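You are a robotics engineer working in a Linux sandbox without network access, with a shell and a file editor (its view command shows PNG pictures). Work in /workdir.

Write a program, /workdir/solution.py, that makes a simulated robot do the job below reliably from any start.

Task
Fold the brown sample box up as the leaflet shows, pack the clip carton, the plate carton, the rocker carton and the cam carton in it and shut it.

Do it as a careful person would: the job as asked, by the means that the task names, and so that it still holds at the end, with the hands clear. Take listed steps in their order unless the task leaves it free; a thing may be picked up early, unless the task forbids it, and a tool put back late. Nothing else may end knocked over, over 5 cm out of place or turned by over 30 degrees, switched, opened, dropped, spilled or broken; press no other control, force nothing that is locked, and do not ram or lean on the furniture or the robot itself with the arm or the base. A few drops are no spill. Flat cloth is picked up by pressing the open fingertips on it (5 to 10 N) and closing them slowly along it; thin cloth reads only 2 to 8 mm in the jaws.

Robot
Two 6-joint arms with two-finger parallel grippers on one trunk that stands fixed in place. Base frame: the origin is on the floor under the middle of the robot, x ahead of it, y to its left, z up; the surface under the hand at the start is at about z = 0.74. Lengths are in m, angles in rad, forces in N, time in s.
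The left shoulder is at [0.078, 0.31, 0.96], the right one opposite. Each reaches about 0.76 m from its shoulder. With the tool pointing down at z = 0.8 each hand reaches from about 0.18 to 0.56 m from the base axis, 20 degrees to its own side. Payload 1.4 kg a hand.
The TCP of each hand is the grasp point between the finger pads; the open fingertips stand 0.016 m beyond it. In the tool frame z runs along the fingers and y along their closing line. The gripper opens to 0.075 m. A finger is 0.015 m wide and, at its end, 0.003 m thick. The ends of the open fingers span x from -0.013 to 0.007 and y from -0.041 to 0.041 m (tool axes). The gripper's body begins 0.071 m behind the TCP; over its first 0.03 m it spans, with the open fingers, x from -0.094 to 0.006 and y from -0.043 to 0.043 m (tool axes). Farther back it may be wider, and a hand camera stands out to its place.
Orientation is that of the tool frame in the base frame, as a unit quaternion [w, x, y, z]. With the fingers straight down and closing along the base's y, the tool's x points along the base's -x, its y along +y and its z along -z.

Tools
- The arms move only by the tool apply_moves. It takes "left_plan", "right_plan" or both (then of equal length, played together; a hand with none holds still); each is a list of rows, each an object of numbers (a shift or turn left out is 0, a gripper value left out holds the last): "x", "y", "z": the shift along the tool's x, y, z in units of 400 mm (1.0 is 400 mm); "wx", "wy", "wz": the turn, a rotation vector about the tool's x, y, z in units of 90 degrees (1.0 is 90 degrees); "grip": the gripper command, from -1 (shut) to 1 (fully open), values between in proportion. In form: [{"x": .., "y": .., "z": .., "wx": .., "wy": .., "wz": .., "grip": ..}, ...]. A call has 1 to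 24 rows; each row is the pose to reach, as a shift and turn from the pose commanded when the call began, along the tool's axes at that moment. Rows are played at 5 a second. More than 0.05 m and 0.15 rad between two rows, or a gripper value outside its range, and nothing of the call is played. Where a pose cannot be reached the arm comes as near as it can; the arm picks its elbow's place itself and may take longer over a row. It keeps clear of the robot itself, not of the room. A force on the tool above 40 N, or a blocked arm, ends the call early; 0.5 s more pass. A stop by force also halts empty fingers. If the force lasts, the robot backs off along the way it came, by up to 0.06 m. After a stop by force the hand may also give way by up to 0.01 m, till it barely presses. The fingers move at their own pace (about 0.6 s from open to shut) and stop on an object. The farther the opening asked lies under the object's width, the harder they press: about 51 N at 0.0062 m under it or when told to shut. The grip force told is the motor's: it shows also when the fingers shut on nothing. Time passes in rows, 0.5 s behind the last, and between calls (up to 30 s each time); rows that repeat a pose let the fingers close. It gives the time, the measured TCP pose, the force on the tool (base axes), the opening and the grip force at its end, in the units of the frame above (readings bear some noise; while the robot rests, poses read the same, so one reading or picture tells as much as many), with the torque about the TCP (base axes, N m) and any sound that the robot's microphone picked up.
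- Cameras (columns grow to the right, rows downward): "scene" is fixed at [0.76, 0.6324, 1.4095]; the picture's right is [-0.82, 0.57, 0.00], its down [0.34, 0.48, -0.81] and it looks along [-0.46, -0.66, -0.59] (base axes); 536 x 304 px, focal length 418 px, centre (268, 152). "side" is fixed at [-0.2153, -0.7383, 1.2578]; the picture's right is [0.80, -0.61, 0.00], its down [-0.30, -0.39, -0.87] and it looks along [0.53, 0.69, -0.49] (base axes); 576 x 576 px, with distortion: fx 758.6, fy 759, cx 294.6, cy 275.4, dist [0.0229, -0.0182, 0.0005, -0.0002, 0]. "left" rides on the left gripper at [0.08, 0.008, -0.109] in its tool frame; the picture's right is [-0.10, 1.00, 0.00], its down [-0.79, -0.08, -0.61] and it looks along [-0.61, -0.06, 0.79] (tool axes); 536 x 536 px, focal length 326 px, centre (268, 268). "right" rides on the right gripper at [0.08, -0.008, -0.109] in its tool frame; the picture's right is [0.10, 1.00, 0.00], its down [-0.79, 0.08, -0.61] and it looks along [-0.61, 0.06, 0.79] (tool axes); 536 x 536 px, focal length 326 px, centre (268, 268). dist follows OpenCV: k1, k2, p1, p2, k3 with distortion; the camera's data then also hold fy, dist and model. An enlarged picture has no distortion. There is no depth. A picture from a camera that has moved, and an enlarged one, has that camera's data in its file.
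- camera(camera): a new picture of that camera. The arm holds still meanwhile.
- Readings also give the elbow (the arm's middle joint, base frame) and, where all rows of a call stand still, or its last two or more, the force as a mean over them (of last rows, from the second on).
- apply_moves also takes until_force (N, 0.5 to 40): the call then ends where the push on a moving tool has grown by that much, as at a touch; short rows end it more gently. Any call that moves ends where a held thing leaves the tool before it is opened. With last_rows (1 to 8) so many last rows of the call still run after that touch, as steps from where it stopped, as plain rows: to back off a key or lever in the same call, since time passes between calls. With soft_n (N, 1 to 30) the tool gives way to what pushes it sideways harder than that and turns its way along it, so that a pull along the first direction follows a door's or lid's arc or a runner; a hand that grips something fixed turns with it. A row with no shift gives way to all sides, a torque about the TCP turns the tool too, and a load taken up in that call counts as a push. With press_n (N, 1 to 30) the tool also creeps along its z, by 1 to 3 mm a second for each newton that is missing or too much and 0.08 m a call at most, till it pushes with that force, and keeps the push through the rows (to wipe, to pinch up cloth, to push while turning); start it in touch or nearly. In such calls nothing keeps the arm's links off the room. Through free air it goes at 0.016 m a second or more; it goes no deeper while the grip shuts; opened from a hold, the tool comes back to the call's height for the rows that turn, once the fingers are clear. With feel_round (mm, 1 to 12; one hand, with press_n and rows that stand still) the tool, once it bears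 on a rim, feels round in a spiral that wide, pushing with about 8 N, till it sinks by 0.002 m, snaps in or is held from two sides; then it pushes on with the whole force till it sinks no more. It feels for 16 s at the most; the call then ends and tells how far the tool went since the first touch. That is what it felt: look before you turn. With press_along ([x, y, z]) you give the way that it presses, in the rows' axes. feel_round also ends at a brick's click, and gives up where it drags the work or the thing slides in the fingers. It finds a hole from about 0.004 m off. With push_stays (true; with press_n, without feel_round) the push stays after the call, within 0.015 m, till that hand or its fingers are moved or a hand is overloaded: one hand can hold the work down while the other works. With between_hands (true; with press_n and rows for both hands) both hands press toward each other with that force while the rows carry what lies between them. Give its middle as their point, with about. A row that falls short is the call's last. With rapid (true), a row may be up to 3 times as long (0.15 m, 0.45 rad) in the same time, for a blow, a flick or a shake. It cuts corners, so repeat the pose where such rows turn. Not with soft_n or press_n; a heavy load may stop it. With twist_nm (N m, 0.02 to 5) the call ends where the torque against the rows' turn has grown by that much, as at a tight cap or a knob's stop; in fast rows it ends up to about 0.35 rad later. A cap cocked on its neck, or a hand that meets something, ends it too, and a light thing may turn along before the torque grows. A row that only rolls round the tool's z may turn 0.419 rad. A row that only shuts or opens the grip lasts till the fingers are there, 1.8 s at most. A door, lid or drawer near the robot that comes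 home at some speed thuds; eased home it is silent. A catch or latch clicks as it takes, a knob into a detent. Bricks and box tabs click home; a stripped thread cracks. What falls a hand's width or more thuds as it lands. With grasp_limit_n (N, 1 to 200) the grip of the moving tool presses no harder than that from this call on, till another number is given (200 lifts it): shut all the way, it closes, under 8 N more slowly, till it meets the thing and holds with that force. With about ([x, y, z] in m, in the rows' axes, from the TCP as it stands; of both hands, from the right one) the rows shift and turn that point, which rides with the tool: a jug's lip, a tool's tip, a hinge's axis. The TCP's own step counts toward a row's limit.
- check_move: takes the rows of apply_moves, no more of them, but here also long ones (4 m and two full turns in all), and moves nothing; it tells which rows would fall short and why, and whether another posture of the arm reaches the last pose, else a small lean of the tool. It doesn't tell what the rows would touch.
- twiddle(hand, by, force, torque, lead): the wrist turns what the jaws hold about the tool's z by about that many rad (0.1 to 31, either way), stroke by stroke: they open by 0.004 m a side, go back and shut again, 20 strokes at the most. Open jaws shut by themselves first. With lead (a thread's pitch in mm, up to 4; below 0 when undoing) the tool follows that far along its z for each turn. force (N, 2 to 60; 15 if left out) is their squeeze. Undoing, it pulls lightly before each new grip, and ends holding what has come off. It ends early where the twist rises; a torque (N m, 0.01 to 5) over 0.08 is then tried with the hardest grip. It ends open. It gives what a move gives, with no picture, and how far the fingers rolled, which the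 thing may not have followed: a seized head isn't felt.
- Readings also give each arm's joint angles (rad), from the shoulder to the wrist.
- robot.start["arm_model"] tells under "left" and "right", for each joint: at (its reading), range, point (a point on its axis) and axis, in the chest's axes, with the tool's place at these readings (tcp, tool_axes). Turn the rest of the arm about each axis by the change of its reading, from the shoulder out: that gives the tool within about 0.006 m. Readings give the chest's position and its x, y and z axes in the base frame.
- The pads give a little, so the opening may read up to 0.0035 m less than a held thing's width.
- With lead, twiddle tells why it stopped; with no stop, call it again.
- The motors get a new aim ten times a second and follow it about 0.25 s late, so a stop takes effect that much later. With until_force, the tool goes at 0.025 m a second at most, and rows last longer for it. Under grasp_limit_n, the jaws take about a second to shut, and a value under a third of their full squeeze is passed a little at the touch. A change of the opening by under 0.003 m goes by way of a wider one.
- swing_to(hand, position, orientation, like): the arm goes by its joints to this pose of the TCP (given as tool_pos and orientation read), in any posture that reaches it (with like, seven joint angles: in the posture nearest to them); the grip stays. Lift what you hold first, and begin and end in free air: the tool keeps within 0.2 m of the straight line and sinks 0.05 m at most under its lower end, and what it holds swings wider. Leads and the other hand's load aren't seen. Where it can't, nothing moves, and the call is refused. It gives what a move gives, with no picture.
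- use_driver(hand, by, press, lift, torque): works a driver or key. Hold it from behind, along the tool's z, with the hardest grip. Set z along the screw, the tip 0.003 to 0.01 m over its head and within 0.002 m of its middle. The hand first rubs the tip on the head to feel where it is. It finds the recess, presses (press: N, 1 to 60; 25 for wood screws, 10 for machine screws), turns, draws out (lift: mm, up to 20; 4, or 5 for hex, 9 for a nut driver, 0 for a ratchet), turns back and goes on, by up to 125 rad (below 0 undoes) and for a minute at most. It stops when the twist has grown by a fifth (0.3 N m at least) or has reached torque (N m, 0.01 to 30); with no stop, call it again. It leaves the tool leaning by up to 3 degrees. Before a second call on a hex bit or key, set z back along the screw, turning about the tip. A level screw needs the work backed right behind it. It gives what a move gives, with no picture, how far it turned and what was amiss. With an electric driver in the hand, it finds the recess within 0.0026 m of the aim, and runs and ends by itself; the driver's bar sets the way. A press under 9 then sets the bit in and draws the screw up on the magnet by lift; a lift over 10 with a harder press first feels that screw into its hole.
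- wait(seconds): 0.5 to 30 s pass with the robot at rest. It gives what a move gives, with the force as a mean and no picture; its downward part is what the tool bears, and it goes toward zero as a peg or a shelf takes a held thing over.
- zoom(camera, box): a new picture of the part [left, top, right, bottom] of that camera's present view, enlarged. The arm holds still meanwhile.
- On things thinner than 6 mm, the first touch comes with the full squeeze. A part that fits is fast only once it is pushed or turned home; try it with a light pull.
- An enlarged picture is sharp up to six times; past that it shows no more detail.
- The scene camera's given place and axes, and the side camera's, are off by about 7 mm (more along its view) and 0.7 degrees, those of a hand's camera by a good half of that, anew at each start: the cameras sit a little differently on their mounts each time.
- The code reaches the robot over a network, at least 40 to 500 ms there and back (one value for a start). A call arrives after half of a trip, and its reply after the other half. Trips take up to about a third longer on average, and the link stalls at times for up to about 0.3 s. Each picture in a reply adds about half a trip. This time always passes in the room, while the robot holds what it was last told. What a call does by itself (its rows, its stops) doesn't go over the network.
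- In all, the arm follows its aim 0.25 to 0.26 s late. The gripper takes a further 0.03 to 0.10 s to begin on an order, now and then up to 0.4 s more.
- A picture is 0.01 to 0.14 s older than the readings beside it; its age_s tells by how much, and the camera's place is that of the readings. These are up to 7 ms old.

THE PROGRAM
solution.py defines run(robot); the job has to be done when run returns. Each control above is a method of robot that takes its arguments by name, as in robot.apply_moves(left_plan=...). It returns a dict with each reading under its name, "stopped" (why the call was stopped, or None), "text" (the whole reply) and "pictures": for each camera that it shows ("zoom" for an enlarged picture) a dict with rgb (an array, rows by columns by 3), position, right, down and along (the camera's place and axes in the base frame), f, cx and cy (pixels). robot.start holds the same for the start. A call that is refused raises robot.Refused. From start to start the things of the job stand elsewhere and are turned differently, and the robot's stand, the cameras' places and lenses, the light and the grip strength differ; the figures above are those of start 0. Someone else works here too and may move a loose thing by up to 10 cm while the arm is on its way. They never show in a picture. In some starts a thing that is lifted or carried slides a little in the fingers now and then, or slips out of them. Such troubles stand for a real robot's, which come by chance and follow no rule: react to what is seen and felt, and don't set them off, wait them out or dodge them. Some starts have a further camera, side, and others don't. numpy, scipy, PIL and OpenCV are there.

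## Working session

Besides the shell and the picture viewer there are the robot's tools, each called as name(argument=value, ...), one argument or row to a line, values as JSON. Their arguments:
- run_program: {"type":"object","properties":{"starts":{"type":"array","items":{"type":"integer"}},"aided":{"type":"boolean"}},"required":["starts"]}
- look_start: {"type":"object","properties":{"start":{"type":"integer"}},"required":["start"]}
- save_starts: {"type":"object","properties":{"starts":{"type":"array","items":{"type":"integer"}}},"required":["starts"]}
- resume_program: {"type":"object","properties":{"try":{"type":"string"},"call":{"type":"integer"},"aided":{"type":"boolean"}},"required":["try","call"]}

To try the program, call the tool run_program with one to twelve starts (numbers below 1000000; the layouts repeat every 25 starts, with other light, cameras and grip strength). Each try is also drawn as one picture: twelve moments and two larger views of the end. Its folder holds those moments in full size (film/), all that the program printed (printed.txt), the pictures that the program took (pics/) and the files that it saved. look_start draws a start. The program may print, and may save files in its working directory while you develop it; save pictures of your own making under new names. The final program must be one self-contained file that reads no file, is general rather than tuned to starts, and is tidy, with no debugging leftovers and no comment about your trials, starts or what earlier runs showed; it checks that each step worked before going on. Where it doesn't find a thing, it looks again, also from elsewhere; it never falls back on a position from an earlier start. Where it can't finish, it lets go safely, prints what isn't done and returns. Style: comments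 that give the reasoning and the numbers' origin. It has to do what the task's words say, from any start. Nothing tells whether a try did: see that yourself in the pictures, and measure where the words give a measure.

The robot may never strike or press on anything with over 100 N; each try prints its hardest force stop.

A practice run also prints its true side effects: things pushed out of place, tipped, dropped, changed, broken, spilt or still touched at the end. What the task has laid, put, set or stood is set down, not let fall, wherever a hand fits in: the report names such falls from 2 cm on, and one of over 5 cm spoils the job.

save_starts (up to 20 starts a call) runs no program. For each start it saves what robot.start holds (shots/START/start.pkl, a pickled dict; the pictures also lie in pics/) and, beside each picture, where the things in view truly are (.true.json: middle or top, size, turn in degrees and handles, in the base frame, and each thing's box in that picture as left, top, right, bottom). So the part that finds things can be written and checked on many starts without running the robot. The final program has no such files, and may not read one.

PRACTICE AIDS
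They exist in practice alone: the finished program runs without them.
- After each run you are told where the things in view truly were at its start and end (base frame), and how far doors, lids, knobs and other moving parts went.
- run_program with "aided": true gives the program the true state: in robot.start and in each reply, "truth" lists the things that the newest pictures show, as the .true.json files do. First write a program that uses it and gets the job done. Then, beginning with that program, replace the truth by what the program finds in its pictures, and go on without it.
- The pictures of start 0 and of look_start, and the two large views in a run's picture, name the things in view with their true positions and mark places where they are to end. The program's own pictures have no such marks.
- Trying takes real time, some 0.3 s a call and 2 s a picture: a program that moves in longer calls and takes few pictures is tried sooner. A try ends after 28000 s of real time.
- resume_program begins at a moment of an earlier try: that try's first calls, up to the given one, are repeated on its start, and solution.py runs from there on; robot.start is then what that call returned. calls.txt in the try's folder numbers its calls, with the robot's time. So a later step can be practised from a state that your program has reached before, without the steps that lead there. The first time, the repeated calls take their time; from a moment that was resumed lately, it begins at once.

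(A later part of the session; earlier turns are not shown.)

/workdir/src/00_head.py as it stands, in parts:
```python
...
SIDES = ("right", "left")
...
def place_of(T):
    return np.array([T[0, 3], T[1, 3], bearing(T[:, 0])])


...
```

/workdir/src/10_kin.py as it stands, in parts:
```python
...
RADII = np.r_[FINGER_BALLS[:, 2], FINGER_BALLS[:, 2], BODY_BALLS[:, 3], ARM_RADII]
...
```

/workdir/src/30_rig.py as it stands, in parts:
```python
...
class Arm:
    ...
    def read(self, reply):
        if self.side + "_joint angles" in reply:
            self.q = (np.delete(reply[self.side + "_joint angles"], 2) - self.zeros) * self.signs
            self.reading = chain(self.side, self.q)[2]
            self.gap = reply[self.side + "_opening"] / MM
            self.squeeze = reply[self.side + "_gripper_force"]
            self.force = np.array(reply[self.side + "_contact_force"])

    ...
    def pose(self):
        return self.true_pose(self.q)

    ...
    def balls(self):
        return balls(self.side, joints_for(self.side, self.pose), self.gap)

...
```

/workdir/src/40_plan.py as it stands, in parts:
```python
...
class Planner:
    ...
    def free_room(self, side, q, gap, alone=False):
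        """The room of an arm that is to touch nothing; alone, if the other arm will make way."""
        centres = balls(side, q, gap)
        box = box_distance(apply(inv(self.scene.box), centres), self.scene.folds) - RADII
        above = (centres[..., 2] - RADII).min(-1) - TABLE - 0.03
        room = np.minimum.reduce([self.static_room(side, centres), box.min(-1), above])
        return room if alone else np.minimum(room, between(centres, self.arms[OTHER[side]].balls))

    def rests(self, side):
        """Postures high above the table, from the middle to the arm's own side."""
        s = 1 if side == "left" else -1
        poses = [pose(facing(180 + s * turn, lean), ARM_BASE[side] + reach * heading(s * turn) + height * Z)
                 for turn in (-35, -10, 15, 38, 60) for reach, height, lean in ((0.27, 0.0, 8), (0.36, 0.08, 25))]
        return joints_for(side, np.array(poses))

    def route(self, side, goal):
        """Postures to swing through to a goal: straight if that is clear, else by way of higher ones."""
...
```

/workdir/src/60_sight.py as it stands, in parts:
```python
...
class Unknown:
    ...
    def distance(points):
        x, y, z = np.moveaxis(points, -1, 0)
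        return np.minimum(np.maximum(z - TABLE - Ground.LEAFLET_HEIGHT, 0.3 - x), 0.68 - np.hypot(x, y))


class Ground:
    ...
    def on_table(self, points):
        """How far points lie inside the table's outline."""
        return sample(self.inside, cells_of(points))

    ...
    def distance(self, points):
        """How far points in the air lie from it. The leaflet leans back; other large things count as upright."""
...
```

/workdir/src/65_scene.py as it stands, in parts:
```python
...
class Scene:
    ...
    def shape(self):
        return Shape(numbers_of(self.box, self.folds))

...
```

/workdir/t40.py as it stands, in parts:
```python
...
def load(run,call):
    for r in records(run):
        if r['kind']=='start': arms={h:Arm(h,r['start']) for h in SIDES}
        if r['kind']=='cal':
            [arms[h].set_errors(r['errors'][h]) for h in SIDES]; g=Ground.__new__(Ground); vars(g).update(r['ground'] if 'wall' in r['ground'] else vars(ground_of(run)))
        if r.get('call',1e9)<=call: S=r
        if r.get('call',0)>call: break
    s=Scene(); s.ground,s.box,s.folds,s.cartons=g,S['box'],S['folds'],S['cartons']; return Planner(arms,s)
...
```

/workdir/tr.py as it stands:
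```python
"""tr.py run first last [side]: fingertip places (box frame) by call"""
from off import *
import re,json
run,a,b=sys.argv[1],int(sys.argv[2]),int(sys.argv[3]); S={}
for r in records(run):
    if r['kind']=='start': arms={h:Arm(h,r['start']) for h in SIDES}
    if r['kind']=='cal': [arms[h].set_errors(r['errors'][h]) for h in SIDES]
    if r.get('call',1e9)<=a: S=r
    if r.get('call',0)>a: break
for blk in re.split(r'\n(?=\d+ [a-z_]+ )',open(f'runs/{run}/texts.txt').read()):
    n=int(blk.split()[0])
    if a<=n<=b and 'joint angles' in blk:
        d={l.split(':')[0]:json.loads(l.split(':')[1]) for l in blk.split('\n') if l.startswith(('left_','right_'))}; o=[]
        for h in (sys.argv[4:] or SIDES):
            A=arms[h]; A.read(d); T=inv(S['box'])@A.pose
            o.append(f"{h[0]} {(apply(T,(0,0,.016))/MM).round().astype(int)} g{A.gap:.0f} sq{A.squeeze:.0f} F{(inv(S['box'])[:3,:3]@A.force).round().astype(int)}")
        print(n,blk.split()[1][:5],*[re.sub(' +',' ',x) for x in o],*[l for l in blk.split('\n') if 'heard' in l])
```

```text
truly, at the end (base frame, m): brown sample box middle [0.414, -0.155, 0.741], turned -173.0 degrees; clip carton middle [0.362, 0.174, 0.75], turned -180.0 degrees; brown sample box inside top [0.414, -0.157, 0.743], turned -173.0 degrees; plate carton middle [0.435, 0.249, 0.75], turned -180.0 degrees; rocker carton middle [0.602, 0.137, 0.75], turned -176.0 degrees; cam carton middle [0.457, 0.147, 0.75], turned -68.0 degrees; cap nut middle [0.365, 0.35, 0.748], turned -90.0 degrees; cap nut middle [0.365, 0.41, 0.748], turned -90.0 degrees; brown sample box right lid wing middle [0.35, -0.361, 0.742], turned to 0.2 degrees (shut 90.0, open 0.0); dimmer knob middle [0.43, 0.35, 0.747], turned -90.0 degrees; brown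 sample box right back ear middle [0.367, -0.233, 0.768], turned to 94.7 degrees (shut 90.0, open 0.0); lamp lens middle [0.43, 0.41, 0.746], turned -90.0 degrees; brown sample box lid middle [0.438, -0.347, 0.741], turned to -0.0 degrees (shut 90.0, open 0.0); brown sample box lid flap middle [0.449, -0.436, 0.742], turned to 0.0 degrees (shut 90.0, open 0.0); brown sample box back wall middle [0.426, -0.254, 0.741], turned to 0.0 degrees (shut 90.0, open 0.0); rocker middle [0.505, 0.359, 0.747], turned -94.0 degrees
truly, parts that move: brown sample box right side turns from 90 (shut) to 0 (open) degrees: -0 at the start, -0 to 131.6 on the way, 78.9 at the end; brown sample box right back ear turns from 90 (shut) to 0 (open) degrees: 0 at the start, 0 to 172 on the way, 94.7 at the end; brown sample box back wall turns from 90 (shut) to 0 (open) degrees: -0 at the start, -0.5 to 4.8 on the way, 0 at the end; brown sample box front wall turns from 90 (shut) to 0 (open) degrees: -0 at the start, -0.1 to 92.1 on the way, 52.4 at the end; brown sample box right front ear turns from 90 (shut) to 0 (open) degrees: -0 at the start, -0 to 152.1 on the way, 81.1 at the end; brown sample box left side turns from 90 (shut) to 0 (open) degrees: 0 at the start, 0 to 121.8 on the way, 76.3 at the end; brown sample box lid turns from 90 (shut) to 0 (open) degrees: 0 at the start, -0.2 to 0.2 on the way, -0 at the end; brown sample box right lid wing turns from 90 (shut) to 0 (open) degrees: 0 at the start, 0 to 0.3 on the way, 0.2 at the end
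Setback at the front wall: the fingers did not get to their place (over)
Setback at the front wall: a hand fell short
Setback at the front wall: a hand fell short
Not done: the clip carton is not packed; the plate carton is not packed; the rocker carton is not packed; the cam carton is not packed; the front wall is not folded home; the right lid wing is not folded home; the left lid wing is not folded home; the lid flap is not folded home; the back wall is not folded home; the lid is not folded home

start 185: the program ran to its end; ended at 1720 s after 970 calls; force stops 0; side effects: none; picture: runs/070_start185/film.png
truly, at the start (base frame, m): brown sample box middle [0.292, -0.084, 0.741], turned 133.0 degrees; clip carton middle [0.547, 0.169, 0.75], turned -62.0 degrees; brown sample box inside top [0.291, -0.086, 0.743], turned 133.0 degrees; plate carton middle [0.689, 0.069, 0.75], turned -47.0 degrees; rocker carton middle [0.417, 0.129, 0.75], turned -44.0 degrees; cam carton middle [0.523, -0.07, 0.75], turned -24.0 degrees; brown sample box left side middle [0.36, -0.157, 0.741], turned to 0.0 degrees (shut 90.0, open 0.0); brown sample box back wall middle [0.219, -0.152, 0.741], turned to -0.0 degrees (shut 90.0, open 0.0); brown sample box left back ear middle [0.287, -0.224, 0.741], turned to 0.0 degrees (shut 90.0, open 0.0); brown sample box front wall middle [0.365, -0.017, 0.741], turned to -0.0 degrees (shut 90.0, open 0.0); brown sample box left front ear middle [0.434, -0.088, 0.741], turned to -0.0 degrees (shut 90.0, open 0.0); brown sample box right side middle [0.225, -0.012, 0.741], turned to 0.0 degrees (shut 90.0, open 0.0); brown sample box wall top middle [0.384, 0.001, 0.741], turned to -0.0 degrees (shut 90.0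, open 0.0); brown sample box right back ear middle [0.153, -0.079, 0.741], turned to 0.0 degrees (shut 90.0, open 0.0); brown sample box inner wall middle [0.403, 0.018, 0.741], turned to 0.0 degrees (shut 90.0, open 0.0); brown sample box lid middle [0.151, -0.216, 0.741], turned to 0.0 degrees (shut 90.0, open 0.0)
truly, at the end (base frame, m): brown sample box middle [0.315, 0.01, 0.741], turned 176.0 degrees; clip carton middle [0.344, 0.036, 0.753], turned -4.0 degrees; brown sample box inside top [0.314, 0.009, 0.743], turned 176.0 degrees; plate carton middle [0.284, 0.04, 0.753], turned -6.0 degrees; rocker carton middle [0.343, -0.009, 0.753], turned -2.0 degrees; cam carton middle [0.284, -0.006, 0.753], turned 168.0 degrees; leaflet middle [0.488, -0.333, 0.873], turned -134.0 degrees; brown sample box wall top middle [0.32, 0.084, 0.787], turned to 77.6 degrees (shut 90.0, open 0.0); brown sample box front wall middle [0.32, 0.087, 0.764], turned to 89.5 degrees (shut 90.0, open 0.0); brown sample box right front ear middle [0.272, 0.087, 0.764], turned to 89.6 degrees (shut 90.0, open 0.0); brown sample box inner wall middle [0.32, 0.08, 0.766], turned to 101.3 degrees (shut 90.0, open 0.0); brown sample box lid flap middle [0.319, 0.075, 0.766], turned to 86.2 degrees (shut 90.0, open 0.0); brown sample box left front ear middle [0.368, 0.08, 0.764], turned to 89.6 degrees (shut 90.0, open 0.0); brown sample box back wall middle [0.309, -0.067, 0.764], turned to 87.3 degrees (shut 90.0, open 0.0); brown sample box left back ear middle [0.36, -0.066, 0.764], turned to 90.2 degrees (shut 90.0, open 0.0); brown sample box right back ear middle [0.258, -0.059, 0.764], turned to 90.1 degrees (shut 90.0, open 0.0)
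truly, parts that move: brown sample box left side turns from 90 (shut) to 0 (open) degrees: 0 at the start, 0 to 130.3 on the way, 89.4 at the end; brown sample box back wall turns from 90 (shut) to 0 (open) degrees: -0 at the start, -0.6 to 87.3 on the way, 87.3 at the end; brown sample box left back ear turns from 90 (shut) to 0 (open) degrees: 0 at the start, -0.2 to 172 on the way, 90.2 at the end; brown sample box front wall turns from 90 (shut) to 0 (open) degrees: -0 at the start, -0.2 to 91.9 on the way, 89.5 at the end; brown sample box left front ear turns from 90 (shut) to 0 (open) degrees: -0 at the start, -0.2 to 166.7 on the way, 89.6 at the end; brown sample box right side turns from 90 (shut) to 0 (open) degrees: 0 at the start, 0 to 134 on the way, 89.4 at the end; brown sample box wall top turns from 90 (shut) to 0 (open) degrees: -0 at the start, -0.2 to 79.6 on the way, 77.6 at the end; brown sample box right back ear turns from 90 (shut) to 0 (open) degrees: 0 at the start, -0.2 to 172 on the way, 90.1 at the end
Setback at the lid: a hand fell short
The box is folded, packed and shut.

start 189: the program ran to its end; ended at 1767 s after 904 calls; force stops 3, the hardest at 40 N; side effects: none; picture: runs/070_start189/film.png
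truly, at the start (base frame, m): brown sample box middle [0.347, -0.128, 0.741], turned 142.0 degrees; clip carton middle [0.693, 0.122, 0.75], turned -35.0 degrees; brown sample box inside top [0.346, -0.129, 0.743], turned 142.0 degrees; plate carton middle [0.598, 0.25, 0.75], turned 102.0 degrees; rocker carton middle [0.634, -0.027, 0.75], turned -162.0 degrees; cam carton middle [0.454, 0.073, 0.75], turned -49.0 degrees; brown sample box back wall middle [0.286, -0.206, 0.741], turned to -0.0 degrees (shut 90.0, open 0.0); brown sample box right side middle [0.27, -0.066, 0.741], turned to 0.0 degrees (shut 90.0, open 0.0); brown sample box right back ear middle [0.209, -0.144, 0.741], turned to 0.0 degrees (shut 90.0, open 0.0); brown sample box left side middle [0.425, -0.189, 0.741], turned to 0.0 degrees (shut 90.0, open 0.0); brown sample box left back ear middle [0.364, -0.267, 0.741], turned to 0.0 degrees (shut 90.0, open 0.0); brown sample box front wall middle [0.409, -0.05, 0.741], turned to -0.0 degrees (shut 90.0, open 0.0); brown sample box lid middle [0.228, -0.28, 0.741], turned to 0.0 degrees (shut 90.0, open 0.0); brown sample box right front ear middle [0.333, 0.013, 0.741], turned to -0.0 degrees (shut 90.0, open 0.0); brown sample box wall top middle [0.425, -0.03, 0.741], turned to -0.0 degrees (shut 90.0, open 0.0); brown sample box right lid wing middle [0.156, -0.227, 0.741], turned to 0.0 degrees (shut 90.0, open 0.0)
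truly, at the end (base frame, m): brown sample box middle [0.362, 0.063, 0.741], turned -163.0 degrees; clip carton middle [0.397, 0.039, 0.753], turned 18.0 degrees; brown sample box inside top [0.362, 0.061, 0.743], turned -163.0 degrees; plate carton middle [0.383, 0.095, 0.753], turned 18.0 degrees; rocker carton middle [0.323, 0.076, 0.753], turned -163.0 degrees; cam carton middle [0.34, 0.022, 0.753], turned 17.0 degrees; leaflet middle [0.536, -0.31, 0.873], turned -134.0 degrees; brown sample box wall top middle [0.34, 0.133, 0.787], turned to 86.0 degrees (shut 90.0, open 0.0); brown sample box left front ear middle [0.386, 0.147, 0.764], turned to 89.6 degrees (shut 90.0, open 0.0); brown sample box front wall middle [0.339, 0.136, 0.764], turned to 89.3 degrees (shut 90.0, open 0.0); brown sample box inner wall middle [0.341, 0.129, 0.765], turned to 93.0 degrees (shut 90.0, open 0.0); brown sample box lid flap middle [0.343, 0.125, 0.766], turned to 86.1 degrees (shut 90.0, open 0.0); brown sample box right front ear middle [0.294, 0.119, 0.764], turned to 89.6 degrees (shut 90.0, open 0.0); brown sample box lid middle [0.364, 0.056, 0.785], turned to 93.6 degrees (shut 90.0, open 0.0); brown sample box left side middle [0.435, 0.085, 0.764], turned to 89.3 degrees (shut 90.0, open 0.0); brown sample box left lid wing middle [0.432, 0.08, 0.768], turned to 90.3 degrees (shut 90.0, open 0.0)
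truly, parts that move: brown sample box back wall turns from 90 (shut) to 0 (open) degrees: -0 at the start, -0.3 to 87.5 on the way, 87.5 at the end; brown sample box right side turns from 90 (shut) to 0 (open) degrees: 0 at the start, 0 to 134.2 on the way, 89.3 at the end; brown sample box right back ear turns from 90 (shut) to 0 (open) degrees: 0 at the start, -0.2 to 172 on the way, 90 at the end; brown sample box left side turns from 90 (shut) to 0 (open) degrees: 0 at the start, 0 to 117.8 on the way, 89.3 at the end; brown sample box left back ear turns from 90 (shut) to 0 (open) degrees: 0 at the start, 0 to 172 on the way, 90 at the end; brown sample box front wall turns from 90 (shut) to 0 (open) degrees: -0 at the start, -0.2 to 91.7 on the way, 89.3 at the end; brown sample box lid turns from 90 (shut) to 0 (open) degrees: 0 at the start, -7.3 to 93.6 on the way, 93.6 at the end; brown sample box right front ear turns from 90 (shut) to 0 (open) degrees: -0 at the start, -0.2 to 172 on the way, 89.6 at the end
Setback at the right side: stopped in row 6 (right hand): the force on the tool passed its limit at 40 N (the readings are from after the stop); the commanded pose is now the measured one
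Setback at the right lid wing: stopped in row 3 (right hand): the force on the tool passed its limit at 40 N (the readings are from after the stop); the commanded pose is now the measured one
Setback at the right lid wing: stopped in row 4 (right hand): the force on the tool passed its limit at 40 N (the readings are from after the stop); the commanded pose is now the measured one
The box is folded, packed and shut.

start 191: the program ran to its end; ended at 860 s after 466 calls; force stops 2, the hardest at 44 N; side effects: none; picture: runs/070_start191/film.png
truly, at the start (base frame, m): brown sample box middle [0.306, -0.087, 0.741], turned 120.0 degrees; clip carton middle [0.566, 0.257, 0.75], turned 39.0 degrees; brown sample box inside top [0.305, -0.088, 0.743], turned 120.0 degrees; plate carton middle [0.496, 0.146, 0.75], turned 88.0 degrees; rocker carton middle [0.654, -0.031, 0.75], turned 163.0 degrees; cam carton middle [0.387, 0.129, 0.75], turned 162.0 degrees; brown sample box front wall middle [0.392, -0.037, 0.741], turned to -0.0 degrees (shut 90.0, open 0.0); brown sample box left side middle [0.356, -0.173, 0.741], turned to 0.0 degrees (shut 90.0, open 0.0); brown sample box right side middle [0.256, -0.001, 0.741], turned to 0.0 degrees (shut 90.0, open 0.0); brown sample box wall top middle [0.415, -0.024, 0.741], turned to -0.0 degrees (shut 90.0, open 0.0); brown sample box back wall middle [0.221, -0.137, 0.741], turned to -0.0 degrees (shut 90.0, open 0.0); brown sample box left front ear middle [0.444, -0.122, 0.741], turned to -0.0 degrees (shut 90.0, open 0.0); brown sample box right front ear middle [0.345, 0.05, 0.741], turned to -0.0 degrees (shut 90.0, open 0.0); brown sample box inner wall middle [0.437, -0.011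, 0.741], turned to 0.0 degrees (shut 90.0, open 0.0); brown sample box left back ear middle [0.271, -0.222, 0.741], turned to 0.0 degrees (shut 90.0, open 0.0); brown sample box right back ear middle [0.171, -0.051, 0.741], turned to 0.0 degrees (shut 90.0, open 0.0)
truly, at the end (base frame, m): brown sample box middle [0.351, 0.024, 0.741], turned 117.0 degrees; clip carton middle [0.566, 0.257, 0.75], turned 39.0 degrees; brown sample box inside top [0.35, 0.023, 0.743], turned 117.0 degrees; plate carton middle [0.553, 0.159, 0.75], turned -180.0 degrees; rocker carton middle [0.654, -0.031, 0.75], turned 163.0 degrees; cam carton middle [0.477, 0.236, 0.75], turned -180.0 degrees; leaflet middle [0.475, -0.314, 0.873], turned -130.0 degrees; brown sample box left lid wing middle [0.218, -0.146, 0.742], turned to 0.1 degrees (shut 90.0, open 0.0); brown sample box right front ear middle [0.392, 0.104, 0.769], turned to 91.1 degrees (shut 90.0, open 0.0); brown sample box right side middle [0.314, 0.095, 0.764], turned to 80.0 degrees (shut 90.0, open 0.0); brown sample box inner wall middle [0.44, 0.07, 0.804], turned to 45.8 degrees (shut 90.0, open 0.0); cap nut middle [0.612, 0.308, 0.748], turned -135.0 degrees; brown sample box left back ear middle [0.314, -0.059, 0.769], turned to 93.7 degrees (shut 90.0, open 0.0); brown sample box wall top middle [0.445, 0.073, 0.78], turned to 11.5 degrees (shut 90.0, open 0.0); brown sample box front wall middle [0.431, 0.066, 0.759], turned to 52.3 degrees (shut 90.0, open 0.0); brown sample box left side middle [0.389, -0.048, 0.764], turned to 77.9 degrees (shut 90.0, open 0.0)
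truly, parts that move: brown sample box front wall turns from 90 (shut) to 0 (open) degrees: -0 at the start, -0.2 to 94.2 on the way, 52.3 at the end; brown sample box left side turns from 90 (shut) to 0 (open) degrees: 0 at the start, 0 to 127.8 on the way, 77.9 at the end; brown sample box right side turns from 90 (shut) to 0 (open) degrees: 0 at the start, 0 to 130.8 on the way, 80 at the end; brown sample box wall top turns from 90 (shut) to 0 (open) degrees: -0 at the start, -0.1 to 27.3 on the way, 11.5 at the end; brown sample box back wall turns from 90 (shut) to 0 (open) degrees: -0 at the start, -0.2 to 4.5 on the way, 0.1 at the end; brown sample box left front ear turns from 90 (shut) to 0 (open) degrees: -0 at the start, -0.7 to 165.4 on the way, 88 at the end; brown sample box right front ear turns from 90 (shut) to 0 (open) degrees: -0 at the start, -0.8 to 170.3 on the way, 91.1 at the end; brown sample box inner wall turns from 90 (shut) to 0 (open) degrees: 0 at the start, 0 to 82.1 on the way, 45.8 at the end
Setback at the right side: stopped in row 3 (right hand): the force on the tool passed its limit at 40 N (the readings are from after the stop); the commanded pose is now the measured one
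Setback at the front wall: stopped in row 6 (left hand): the force on the tool passed its limit at 44 N (the readings are from after the stop); the commanded pose is now the measured one
Setback at the front wall: the fingers did not get to their place (tuck)
Setback at the front wall: the fingers did not get to their place (tuck)
Not done: the clip carton is not packed; the plate carton is not packed; the rocker carton is not packed; the cam carton is not packed; the front wall is not folded home; the right lid wing is not folded home; the left lid wing is not folded home; the lid flap is not folded home; the back wall is not folded home; the lid is not folded home

start 192: the program ran to its end; ended at 222 s after 92 calls; force stops 0; side effects: none; picture: runs/070_start192/film.png
truly, at the start (base frame, m): brown sample box middle [0.362, -0.13, 0.741], turned 109.0 degrees; clip carton middle [0.672, -0.092, 0.75], turned 47.0 degrees; brown sample box inside top [0.36, -0.131, 0.743], turned 109.0 degrees; plate carton middle [0.589, -0.076, 0.75], turned 131.0 degrees; rocker carton middle [0.701, 0.075, 0.75], turned -40.0 degrees; cam carton middle [0.6, 0.084, 0.75], turned 87.0 degrees; brown sample box left side middle [0.394, -0.224, 0.741], turned to -0.0 degrees (shut 90.0, open 0.0); brown sample box left back ear middle [0.3, -0.255, 0.741], turned to 0.0 degrees (shut 90.0, open 0.0); brown sample box back wall middle [0.268, -0.162, 0.741], turned to -0.0 degrees (shut 90.0, open 0.0); brown sample box left front ear middle [0.49, -0.191, 0.741], turned to -0.0 degrees (shut 90.0, open 0.0); brown sample box front wall middle [0.456, -0.098, 0.741], turned to -0.0 degrees (shut 90.0, open 0.0); brown sample box left lid wing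 middle [0.205, -0.277, 0.741], turned to 0.0 degrees (shut 90.0, open 0.0); brown sample box wall top middle [0.481, -0.09, 0.741], turned to -0.0 degrees (shut 90.0, open 0.0); leaflet middle [0.476, -0.45, 0.873], turned -145.0 degrees; brown sample box lid middle [0.179, -0.192, 0.741], turned to -0.0 degrees (shut 90.0, open 0.0); brown sample box right side middle [0.33, -0.036, 0.741], turned to -0.0 degrees (shut 90.0, open 0.0)
truly, at the end (base frame, m): brown sample box middle [0.404, -0.152, 0.742], turned 109.0 degrees; clip carton middle [0.672, -0.092, 0.75], turned 47.0 degrees; brown sample box inside top [0.403, -0.152, 0.743], turned 109.0 degrees; plate carton middle [0.507, 0.13, 0.75], turned 180.0 degrees; rocker carton middle [0.701, 0.075, 0.75], turned -40.0 degrees; cam carton middle [0.6, 0.084, 0.75], turned 87.0 degrees; leaflet middle [0.476, -0.45, 0.873], turned -145.0 degrees; brown sample box left back ear middle [0.344, -0.278, 0.742], turned to 0.1 degrees (shut 90.0, open 0.0); brown sample box left lid wing middle [0.249, -0.301, 0.742], turned to 0.0 degrees (shut 90.0, open 0.0); brown sample box left side middle [0.437, -0.245, 0.742], turned to 0.1 degrees (shut 90.0, open 0.0); brown sample box lid middle [0.222, -0.216, 0.741], turned to 0.0 degrees (shut 90.0, open 0.0); brown sample box back wall middle [0.31, -0.184, 0.741], turned to 0.0 degrees (shut 90.0, open 0.0); brown sample box lid flap middle [0.137, -0.245, 0.741], turned to -0.0 degrees (shut 90.0, open 0.0); brown sample box left front ear middle [0.533, -0.211, 0.742], turned to -0.0 degrees (shut 90.0, open 0.0); brown sample box right lid wing middle [0.19, -0.133, 0.742], turned to 0.1 degrees (shut 90.0, open 0.0); brown sample box right back ear middle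 [0.278, -0.091, 0.742], turned to 0.1 degrees (shut 90.0, open 0.0)
truly, parts that move: brown sample box left side turns from 90 (shut) to 0 (open) degrees: -0 at the start, -0 to 0.1 on the way, 0.1 at the end; brown sample box left back ear turns from 90 (shut) to 0 (open) degrees: 0 at the start, 0 to 0.1 on the way, 0.1 at the end; brown sample box back wall turns from 90 (shut) to 0 (open) degrees: -0 at the start, -0 to -0 on the way, 0 at the end; brown sample box left front ear turns from 90 (shut) to 0 (open) degrees: -0 at the start, -0 to -0 on the way, -0 at the end; brown sample box front wall turns from 90 (shut) to 0 (open) degrees: -0 at the start, -0.1 to -0 on the way, -0 at the end; brown sample box left lid wing turns from 90 (shut) to 0 (open) degrees: 0 at the start, 0 to 0 on the way, 0 at the end; brown sample box wall top turns from 90 (shut) to 0 (open) degrees: -0 at the start, -0.1 to -0 on the way, -0.1 at the end; brown sample box lid turns from 90 (shut) to 0 (open) degrees: -0 at the start, -0 to -0 on the way, 0 at the end
Setback: the right camera can't get a view
Setback: the right camera can't get a view
Setback: the right camera can't get a view
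Setback: the right camera can't get a view
Setback: the right camera can't get a view
Setback: the right camera can't get a view
Not done: the clip carton is not packed; the plate carton is not packed; the rocker carton is not packed; the cam carton is not packed; the right side is not folded home; the left side is not folded home; the left back ear is not folded home; the right back ear is not folded home; the left front ear is not folded home; the right front ear is not folded home; the inner wall is not folded home; the front wall is not folded home; the right lid wing is not folded home; the left lid wing is not folded home; the lid flap is not folded home; the back wall is not folded home; the lid is not folded home

start 196: the program ran to its end; ended at 1988 s after 1076 calls; force stops 3, the hardest at 41 N; side effects: none; picture: runs/070_start196/film.png
truly, at the start (base frame, m): brown sample box middle [0.385, -0.226, 0.741], turned -164.0 degrees; clip carton middle [0.357, 0.204, 0.75], turned 143.0 degrees; brown sample box inside top [0.386, -0.228, 0.743], turned -164.0 degrees; plate carton middle [0.367, 0.078, 0.75], turned 55.0 degrees; rocker carton middle [0.68, 0.02, 0.75], turned -153.0 degrees; cam carton middle [0.472, 0.021, 0.75], turned 135.0 degrees; cap nut middle [0.365, 0.41, 0.748], turned -90.0 degrees; cap nut middle [0.365, 0.35, 0.748], turned -90.0 degrees; brown sample box right front ear middle [0.262, -0.155, 0.741], turned to -0.0 degrees (shut 90.0, open 0.0); brown sample box front wall middle [0.358, -0.13, 0.741], turned to -0.0 degrees (shut 90.0, open 0.0); brown sample box wall top middle [0.351, -0.106, 0.741], turned to 0.0 degrees (shut 90.0, open 0.0); lamp lens middle [0.43, 0.41, 0.746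], turned -90.0 degrees; brown sample box inner wall middle [0.344, -0.081, 0.741], turned to 0.0 degrees (shut 90.0, open 0.0); brown sample box right side middle [0.29, -0.253, 0.741], turned to 0.0 degrees (shut 90.0, open 0.0); dimmer knob middle [0.43, 0.35, 0.747], turned -90.0 degrees; module grid middle [0.37, 0.58, 0.744], turned -89.0 degrees
truly, at the end (base frame, m): brown sample box middle [0.437, -0.15, 0.741], turned 152.0 degrees; clip carton middle [0.392, -0.164, 0.753], turned 154.0 degrees; brown sample box inside top [0.436, -0.152, 0.743], turned 152.0 degrees; plate carton middle [0.401, 0.299, 0.75], turned 1.0 degrees; rocker carton middle [0.404, 0.035, 0.761], turned 180.0 degrees; cam carton middle [0.415, -0.114, 0.753], turned 152.0 degrees; brown sample box lid flap middle [0.321, -0.372, 0.833], turned to 65.4 degrees (shut 90.0, open 0.0); brown sample box lid middle [0.351, -0.313, 0.787], turned to -1.0 degrees (shut 90.0, open 0.0); brown sample box right lid wing middle [0.29, -0.277, 0.804], turned to 91.6 degrees (shut 90.0, open 0.0); brown sample box left lid wing middle [0.417, -0.343, 0.804], turned to 89.5 degrees (shut 90.0, open 0.0); dimmer knob middle [0.43, 0.35, 0.747], turned -90.0 degrees; lamp lens middle [0.43, 0.41, 0.746], turned -90.0 degrees; brown sample box back wall middle [0.391, -0.237, 0.751], turned to 23.6 degrees (shut 90.0, open 0.0); brown sample box left back ear middle [0.448, -0.239, 0.764], turned to 89.9 degrees (shut 90.0, open 0.0); brown sample box right back ear middle [0.358, -0.19, 0.765], turned to 94.2 degrees (shut 90.0, open 0.0); rocker middle [0.505, 0.359, 0.747], turned -94.0 degrees
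truly, parts that move: brown sample box right front ear turns from 90 (shut) to 0 (open) degrees: -0 at the start, -0 to 158 on the way, 89.6 at the end; brown sample box front wall turns from 90 (shut) to 0 (open) degrees: -0 at the start, -0.1 to 91.9 on the way, 89.5 at the end; brown sample box wall top turns from 90 (shut) to 0 (open) degrees: 0 at the start, 0 to 80.4 on the way, 78.1 at the end; brown sample box inner wall turns from 90 (shut) to 0 (open) degrees: 0 at the start, 0 to 122.9 on the way, 100.8 at the end; brown sample box right side turns from 90 (shut) to 0 (open) degrees: 0 at the start, 0 to 121.3 on the way, 88.6 at the end; brown sample box left side turns from 90 (shut) to 0 (open) degrees: 0 at the start, 0 to 127.5 on the way, 88.9 at the end; brown sample box back wall turns from 90 (shut) to 0 (open) degrees: -0 at the start, -0.6 to 23.6 on the way, 23.6 at the end; brown sample box left back ear turns from 90 (shut) to 0 (open) degrees: 0 at the start, 0 to 172 on the way, 89.9 at the end
Setback at the right side: stopped in row 4 (left hand): the force on the tool passed its limit at 40 N (the readings are from after the stop); the commanded pose is now the measured one
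Setback at the cam carton: the cam carton is gone
Setback at the cam carton: the cam carton is gone
Setback at the cam carton: the cam carton is gone
Setback at the rocker carton: the rocker carton is gone
Setback at the rocker carton: stopped in row 3 (left hand): the force on the tool passed its limit at 41 N (the readings are from after the stop); the commanded pose is now the measured one
Setback at the rocker carton: stopped in row 2 (left hand): the force on the tool passed its limit at 40 N (the readings are from after the stop); the commanded pose is now the measured one
Setback at the rocker carton: the rocker carton is gone
Setback at the rocker carton: the rocker carton is gone
Setback at the rocker carton: the rocker carton is gone
Setback at the rocker carton: the rocker carton is gone
Setback at the rocker carton: the rocker carton is gone
Setback at the rocker carton: the rocker carton is gone
Setback at the rocker carton: the rocker carton is gone
Not done: the plate carton is not packed; the rocker carton is not packed; the lid is not folded home

start 199: the program ran to its end; ended at 1272 s after 787 calls; force stops 1, the hardest at 40 N; side effects: none; picture: runs/070_start199/film.png
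truly, at the start (base frame, m): brown sample box middle [0.372, -0.164, 0.741], turned 174.0 degrees; clip carton middle [0.495, 0.19, 0.75], turned 84.0 degrees; brown sample box inside top [0.372, -0.165, 0.743], turned 174.0 degrees; plate carton middle [0.369, 0.141, 0.75], turned -153.0 degrees; rocker carton middle [0.473, 0.052, 0.75], turned -147.0 degrees; cam carton middle [0.272, 0.045, 0.75], turned -78.0 degrees; brown sample box right side middle [0.273, -0.153, 0.741], turned to 0.0 degrees (shut 90.0, open 0.0); brown sample box right front ear middle [0.284, -0.052, 0.741], turned to -0.0 degrees (shut 90.0, open 0.0); brown sample box front wall middle [0.383, -0.065, 0.741], turned to -0.0 degrees (shut 90.0, open 0.0); brown sample box wall top middle [0.385, -0.039, 0.741], turned to -0.0 degrees (shut 90.0, open 0.0); brown sample box inner wall middle [0.388, -0.014, 0.741], turned to 0.0 degrees (shut 90.0, open 0.0); brown sample box right back ear middle [0.263, -0.251, 0.741], turned to 0.0 degrees (shut 90.0, open 0.0); brown sample box back wall middle [0.362, -0.262, 0.741], turned to -0.0 degrees (shut 90.0, open 0.0); brown sample box left side middle [0.471, -0.174, 0.741], turned to 0.0 degrees (shut 90.0, open 0.0); brown sample box left front ear middle [0.481, -0.073, 0.741], turned to -0.0 degrees (shut 90.0, open 0.0); rocker middle [0.455, 0.353, 0.747], turned -84.0 degrees
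truly, at the end (base frame, m): brown sample box middle [0.335, -0.179, 0.741], turned -151.0 degrees; clip carton middle [0.299, -0.167, 0.753], turned 29.0 degrees; brown sample box inside top [0.336, -0.181, 0.743], turned -151.0 degrees; plate carton middle [0.321, -0.227, 0.753], turned 29.0 degrees; rocker carton middle [0.376, -0.193, 0.753], turned -150.0 degrees; cam carton middle [0.351, -0.14, 0.753], turned -151.0 degrees; cap nut middle [0.315, 0.4, 0.748], turned -90.0 degrees; dimmer knob middle [0.38, 0.4, 0.747], turned -90.0 degrees; brown sample box right back ear middle [0.327, -0.268, 0.764], turned to 90.7 degrees (shut 90.0, open 0.0); cap nut middle [0.315, 0.46, 0.748], turned -90.0 degrees; lamp lens middle [0.38, 0.46, 0.746], turned -90.0 degrees; brown sample box back wall middle [0.374, -0.247, 0.764], turned to 87.3 degrees (shut 90.0, open 0.0); brown sample box right lid wing middle [0.275, -0.218, 0.77], turned to 91.3 degrees (shut 90.0, open 0.0); rocker middle [0.455, 0.353, 0.747], turned -84.0 degrees; rocker middle [0.455, 0.409, 0.747], turned -94.0 degrees; brown sample box lid middle [0.339, -0.186, 0.787], turned to 92.3 degrees (shut 90.0, open 0.0)
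truly, parts that move: brown sample box right side turns from 90 (shut) to 0 (open) degrees: 0 at the start, 0 to 134.2 on the way, 89.2 at the end; brown sample box right front ear turns from 90 (shut) to 0 (open) degrees: -0 at the start, -1 to 166.1 on the way, 89.6 at the end; brown sample box front wall turns from 90 (shut) to 0 (open) degrees: -0 at the start, -0.1 to 90.8 on the way, 89.5 at the end; brown sample box wall top turns from 90 (shut) to 0 (open) degrees: -0 at the start, -0 to 79.8 on the way, 78.3 at the end; brown sample box inner wall turns from 90 (shut) to 0 (open) degrees: 0 at the start, -0.2 to 123.9 on the way, 100.6 at the end; brown sample box right back ear turns from 90 (shut) to 0 (open) degrees: 0 at the start, -1.4 to 172 on the way, 90.7 at the end; brown sample box back wall turns from 90 (shut) to 0 (open) degrees: -0 at the start, -0.3 to 87.3 on the way, 87.3 at the end; brown sample box left side turns from 90 (shut) to 0 (open) degrees: 0 at the start, 0 to 118.3 on the way, 89.2 at the end
Setback at the front wall: stopped in row 5 (left hand): the force on the tool passed its limit at 40 N (the readings are from after the stop); the commanded pose is now the measured one
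The box is folded, packed and shut.
```

```bash
cd /workdir; head -16 runs/070_start192/log.txt | cut -c1-170; python3 tr.py 070_start192 80 92 | cut -c1-120 | tail -9
```

```text
box 360,-129,-71 {clip: 670,-90,46, plate: 586,-75,130, rocker: 701,76,-38, cam: 597,84,87}
#59 Carry plate l13 cam -158 lean 45>-158 x15 | to 510,130,0
    above: err -1,0,-5 gap 62/62 sq 0 F 3,2,0 
    down: err 0,2,5 gap 62/62 sq 0 F -4,-3,1 
    grip: err 0,2,5 gap 41/42 sq 22 F -3,-1,1 
    lift: err -4,-2,-10 gap 41/42 sq 22 F -1,-1,-2 
    near: err 1,-1,2 gap 41/42 sq 22 F -2,-3,2 
    lower: err 0,-3,3 gap 41/42 sq 23 F -1,-2,3 
    open: err 1,-2,2 gap 49/49 sq 0 F -1,-1,1 
    leave: err 0,-2,-5 gap 49/49 sq 0 F 2,2,-3 
  => 506,130,-2 {} 
#73 Slide box r32 cam 180 lean 18>-90 x-0 | cam 180 lean 18>180 x2 to 400,-150,-70
WORK the Rcamera cant get a view
WORK the Rcamera cant get a view
WORK the Rcamera cant get a view
WORK the Rcamera cant get a view
84 apply r [ 36 178 0] g4 sq0 F[-1 -1 8] l [ 41 -58 0] g4 sq0 F[ 2 -1 7]
85 apply r [ 34 178 1] g4 sq0 F[ 1 -2 8] l [ 42 -61 0] g4 sq0 F[6 1 6]
86 apply r [ 33 177 1] g4 sq0 F[1 2 6] l [ 42 -62 1] g4 sq0 F[2 0 7]
87 apply r [ 35 176 -1] g4 sq0 F[-1 -4 7] l [ 40 -59 -1] g4 sq0 F[-2 -1 7]
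88 apply r [ 34 161 90] g4 sq0 F[1 2 0] l [ 25 -62 89] g4 sq0 F[-1 0 -2]
89 swing r [251 22 299] g4 sq0 F[0 0 1] l [ 25 -62 91] g4 sq0 F[-4 -1 -2]
90 swing r [266 -37 279] g4 sq0 F[1 2 2] l [ 25 -62 92] g4 sq0 F[ 1 0 -1]
91 swing r [ 217 -115 202] g4 sq0 F[1 1 1] l [ 25 -62 92] g4 sq0 F[ 0 1 -1]
92 swing r [ 216 -115 202] g4 sq0 F[2 2 1] l [-484 131 196] g4 sq0 F[0 0 0]
```

```bash
cd /workdir && ls runs/070_start192/film | tail -4; python3 -c "
import cv2
im=cv2.imread('runs/070_start192/film.png'); print(im.shape); h=im.shape[0]; cv2.imwrite('v/m.png',cv2.resize(im[int(h*.6):],None,fx=.7,fy=.7,interpolation=cv2.INTER_AREA))"
```

```text
08_138s.png
09_157s.png
10_176s.png
11_222s.png
(1000, 1280, 3)
```

View /workdir/v/m.png

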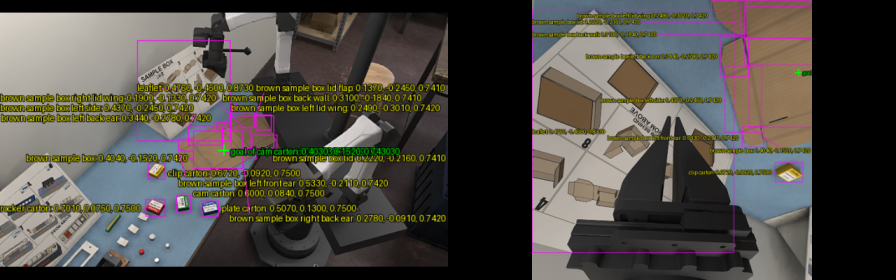

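```bash
cd /workdir && cat >> t40.py <<'E'
def at_call(run,call):
    """planner with the arms as they stood after a call"""
    import re,json
    P=load(run,call)
    for blk in re.split(r'\n(?=\d+ [a-z_]+ )',open(f'runs/{run}/texts.txt').read()):
        if int(blk.split()[0])<=call and 'joint angles' in blk: d={l.split(':')[0]:json.loads(l.split(':')[1]) for l in blk.split('\n') if l.startswith(('left_','right_'))}
    for a in P.arms.values(): a.read(d)
    return P
E
cat > t56.py <<'E'
from t40 import *
for c in (88,89,90,91,92):
    P=at_call('070_start192',c); a=P.arms['right']; b=balls('right',a.q,a.gap); g=P.scene.ground.distance(b[:-5])-RADII[:-5]
    print(c,a.q.round(2),a.pose[:3,3],round(float(P.free_room('right',a.q[None],a.gap)[0]),3),g.min().round(3),g.argmin(),b[g.argmin()])
print([(place_of(f),L) for f,L in P.scene.ground.leaflets])
for q in P.rests('right'): print(P.free_room('right',q[None],4).round(3),None if (r:=P.route('right',q)) is None else len(r),end=' ')
E
python3 t56.py; sed -n 223,298p src/60_sight.py
```

```text
88 [ 0.29  0.64  1.55  0.59 -0.06  1.55] [ 0.519 -0.111  0.845] 0.024 0.112 26 [ 0.505 -0.176  0.901]
89 [-0.26  0.11  1.46  1.1   0.    1.55] [ 0.456 -0.357  1.054] 0.101 0.151 1 [ 0.467 -0.369  1.055]
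90 [-0.26  0.12  1.47  1.11  0.    0.  ] [ 0.405 -0.392  1.034] 0.1 0.14 15 [ 0.419 -0.4    1.031]
91 [-0.26  0.04  1.84  1.12  0.01 -0.  ] [ 0.32  -0.37   0.958] 0.06 0.14 31 [ 0.377 -0.411  1.05 ]
92 [-0.26  0.04  1.84  1.12  0.   -0.  ] [ 0.32  -0.37   0.958] 0.082 0.14 31 [ 0.377 -0.411  1.049]
[(array([  0.418,  -0.377, -55.   ]), np.float64(0.4260015643674638))]
[0.08] 1 [0.107] 1 [0.08] 1 [0.107] 1 [0.08] 1 [0.107] 1 [0.08] 1 [0.082] 1 [0.08] 1 [0.07] 1 class Unknown:
    """Stands for the ground until it has been seen: anything ahead may be as tall as the leaflet,
    and a wall may stand just beyond the hands' working range."""

    @staticmethod
    def distance(points):
        x, y, z = np.moveaxis(points, -1, 0)
        return np.minimum(np.maximum(z - TABLE - Ground.LEAFLET_HEIGHT, 0.3 - x), 0.68 - np.hypot(x, y))


class Ground:
    """The table's outline, the things on it that are to stay as they are, and the wall behind it."""

    LEAFLET_HEIGHT, LEAFLET_LEAN, CLUTTER_HEIGHT = 0.27, 33, 0.035

    def __init__(self, views, box, own_things):
        share, seen = from_above(views, lambda view: view.table)
        table = ndimage.binary_opening(share > 0.25, iterations=2)
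        own = distance_to(footprint(own_things)) <= 0.02
        outline = footprint([CELLS[table & max(patches_of(table | own, 1), key=np.count_nonzero)]])
        self.inside = distance_to(~outline) - distance_to(outline)
        foreign = (self.inside > 0.015) & seen & ~own
        clutter = foreign & (share < 0.3)
        large = sorted(patches_of(clutter, 400), key=lambda patch: cdist(CELLS[patch], [box[:2, 3]]).min())
        # Small shiny things mirror the table's colour, and show by their edges alone.
        plain, _ = from_above(views, lambda view: cv2.dilate(view.ridges, np.ones((3, 3))) < 0, 0.005)
        small = foreign & (plain < 0.4) & (distance_to(sum(large, np.zeros_like(table))) > 0.03)
        clutter = sum(patches_of(small, 5), clutter)
        self.to_clutter, self.to_tall = distance_to(clutter), distance_to(sum(large[1:], np.zeros_like(table)))
        self.leaflets = [self.foot_of(CELLS[patch], box) for patch in large[:1]]
        # The wall runs along that edge of the table which lies behind the leaflet.
        behind = bearing(self.leaflets[0][0][:, 0]) if large else 0
        self.to_wall = heading(behind + wrap(cv2.minAreaRect(np.float32(CELLS[outline]))[2] - behind, 90))
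        self.wall = (CELLS[outline] @ self.to_wall[:2]).max()

    @staticmethod
    def foot_of(cells, box):
        """The frame and the length of the leaflet's foot: its longest straight border that faces the box."""
        feet = []
        for angle in range(-90, 90):
            behind, along = ((cells - box[:2, 3]) @ heading(a)[:2] for a in (angle, angle + 90))
            border = along[behind < behind.min() + 0.02]
            middle = (behind.min(), (border.min() + border.max()) / 2, 0)
            feet.append((len(border) * (behind.min() > 0), on_table(*box[:2, 3], angle) @ pose(p=middle), np.ptp(border)))
        return max(feet, key=lambda foot: foot[0])[1:]

    def on_table(self, points):
        """How far points lie inside the table's outline."""
        return sample(self.inside, cells_of(points))

    def clearance(self, points):
        """How far points on the table lie from all that stands on it."""
        return sample(self.to_clutter, cells_of(points))

    def distance(self, points):
        """How far points in the air lie from it. The leaflet leans back; other large things count as upright."""
        height = points[..., 2] - TABLE
        distance = np.minimum.reduce([np.maximum(self.clearance(points), height - self.CLUTTER_HEIGHT),
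                                      np.maximum(sample(self.to_tall, cells_of(points)), height - self.LEAFLET_HEIGHT),
                                      self.wall - 0.01 - points @ self.to_wall])
        for foot, length in self.leaflets:
            x, y, _ = np.moveaxis(apply(inv(foot), points), -1, 0)
            before = height * sin(self.LEAFLET_LEAN) - x * cos(self.LEAFLET_LEAN)
            beside, above = abs(y) - length / 2 - 0.01, height - self.LEAFLET_HEIGHT
            distance = np.minimum(distance, np.maximum.reduce([before, beside, above]))
        return distance


# ---------------------------------------------------------------- the cartons

CARTON_COLOURS = {
    "clip carton": lambda warm, green: (warm > 1.25) & (green > 0.22),  # yellow
    "plate carton": lambda warm, green: (warm < -0.27) & (green < 0.08),  # blue
    "rocker carton": lambda warm, green: (warm > 0.9) & (green < -0.28),  # red
    "cam carton": lambda warm, green: (warm < 0.5) & (green > 0.17),  # green
}
```

```bash
cd /workdir && cat > t56.py <<'E'
from t40 import *
P=at_call('070_start192',88); P.scene.box=on_table(.4,-.15,-70)
for s in SIDES:
    a=P.arms[s]; print(s,a.q.round(2),P.free_room(s,a.q[None],4),P.free_room(s,a.q[None],4,True),[None if (r:=P.route(s,q)) is None else len(r) for q in P.rests(s)])
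E
python3 t56.py
```

```text
right [ 0.29  0.64  1.55  0.59 -0.06  1.55] [0.024] [0.069] [1, 3, 3, 3, 3, 2, 2, 1, 1, 1]
left [-1.1   1.06  0.71  1.04  0.02  0.13] [0.014] [0.071] [None, None, None, None, None, None, None, None, None, None]
```

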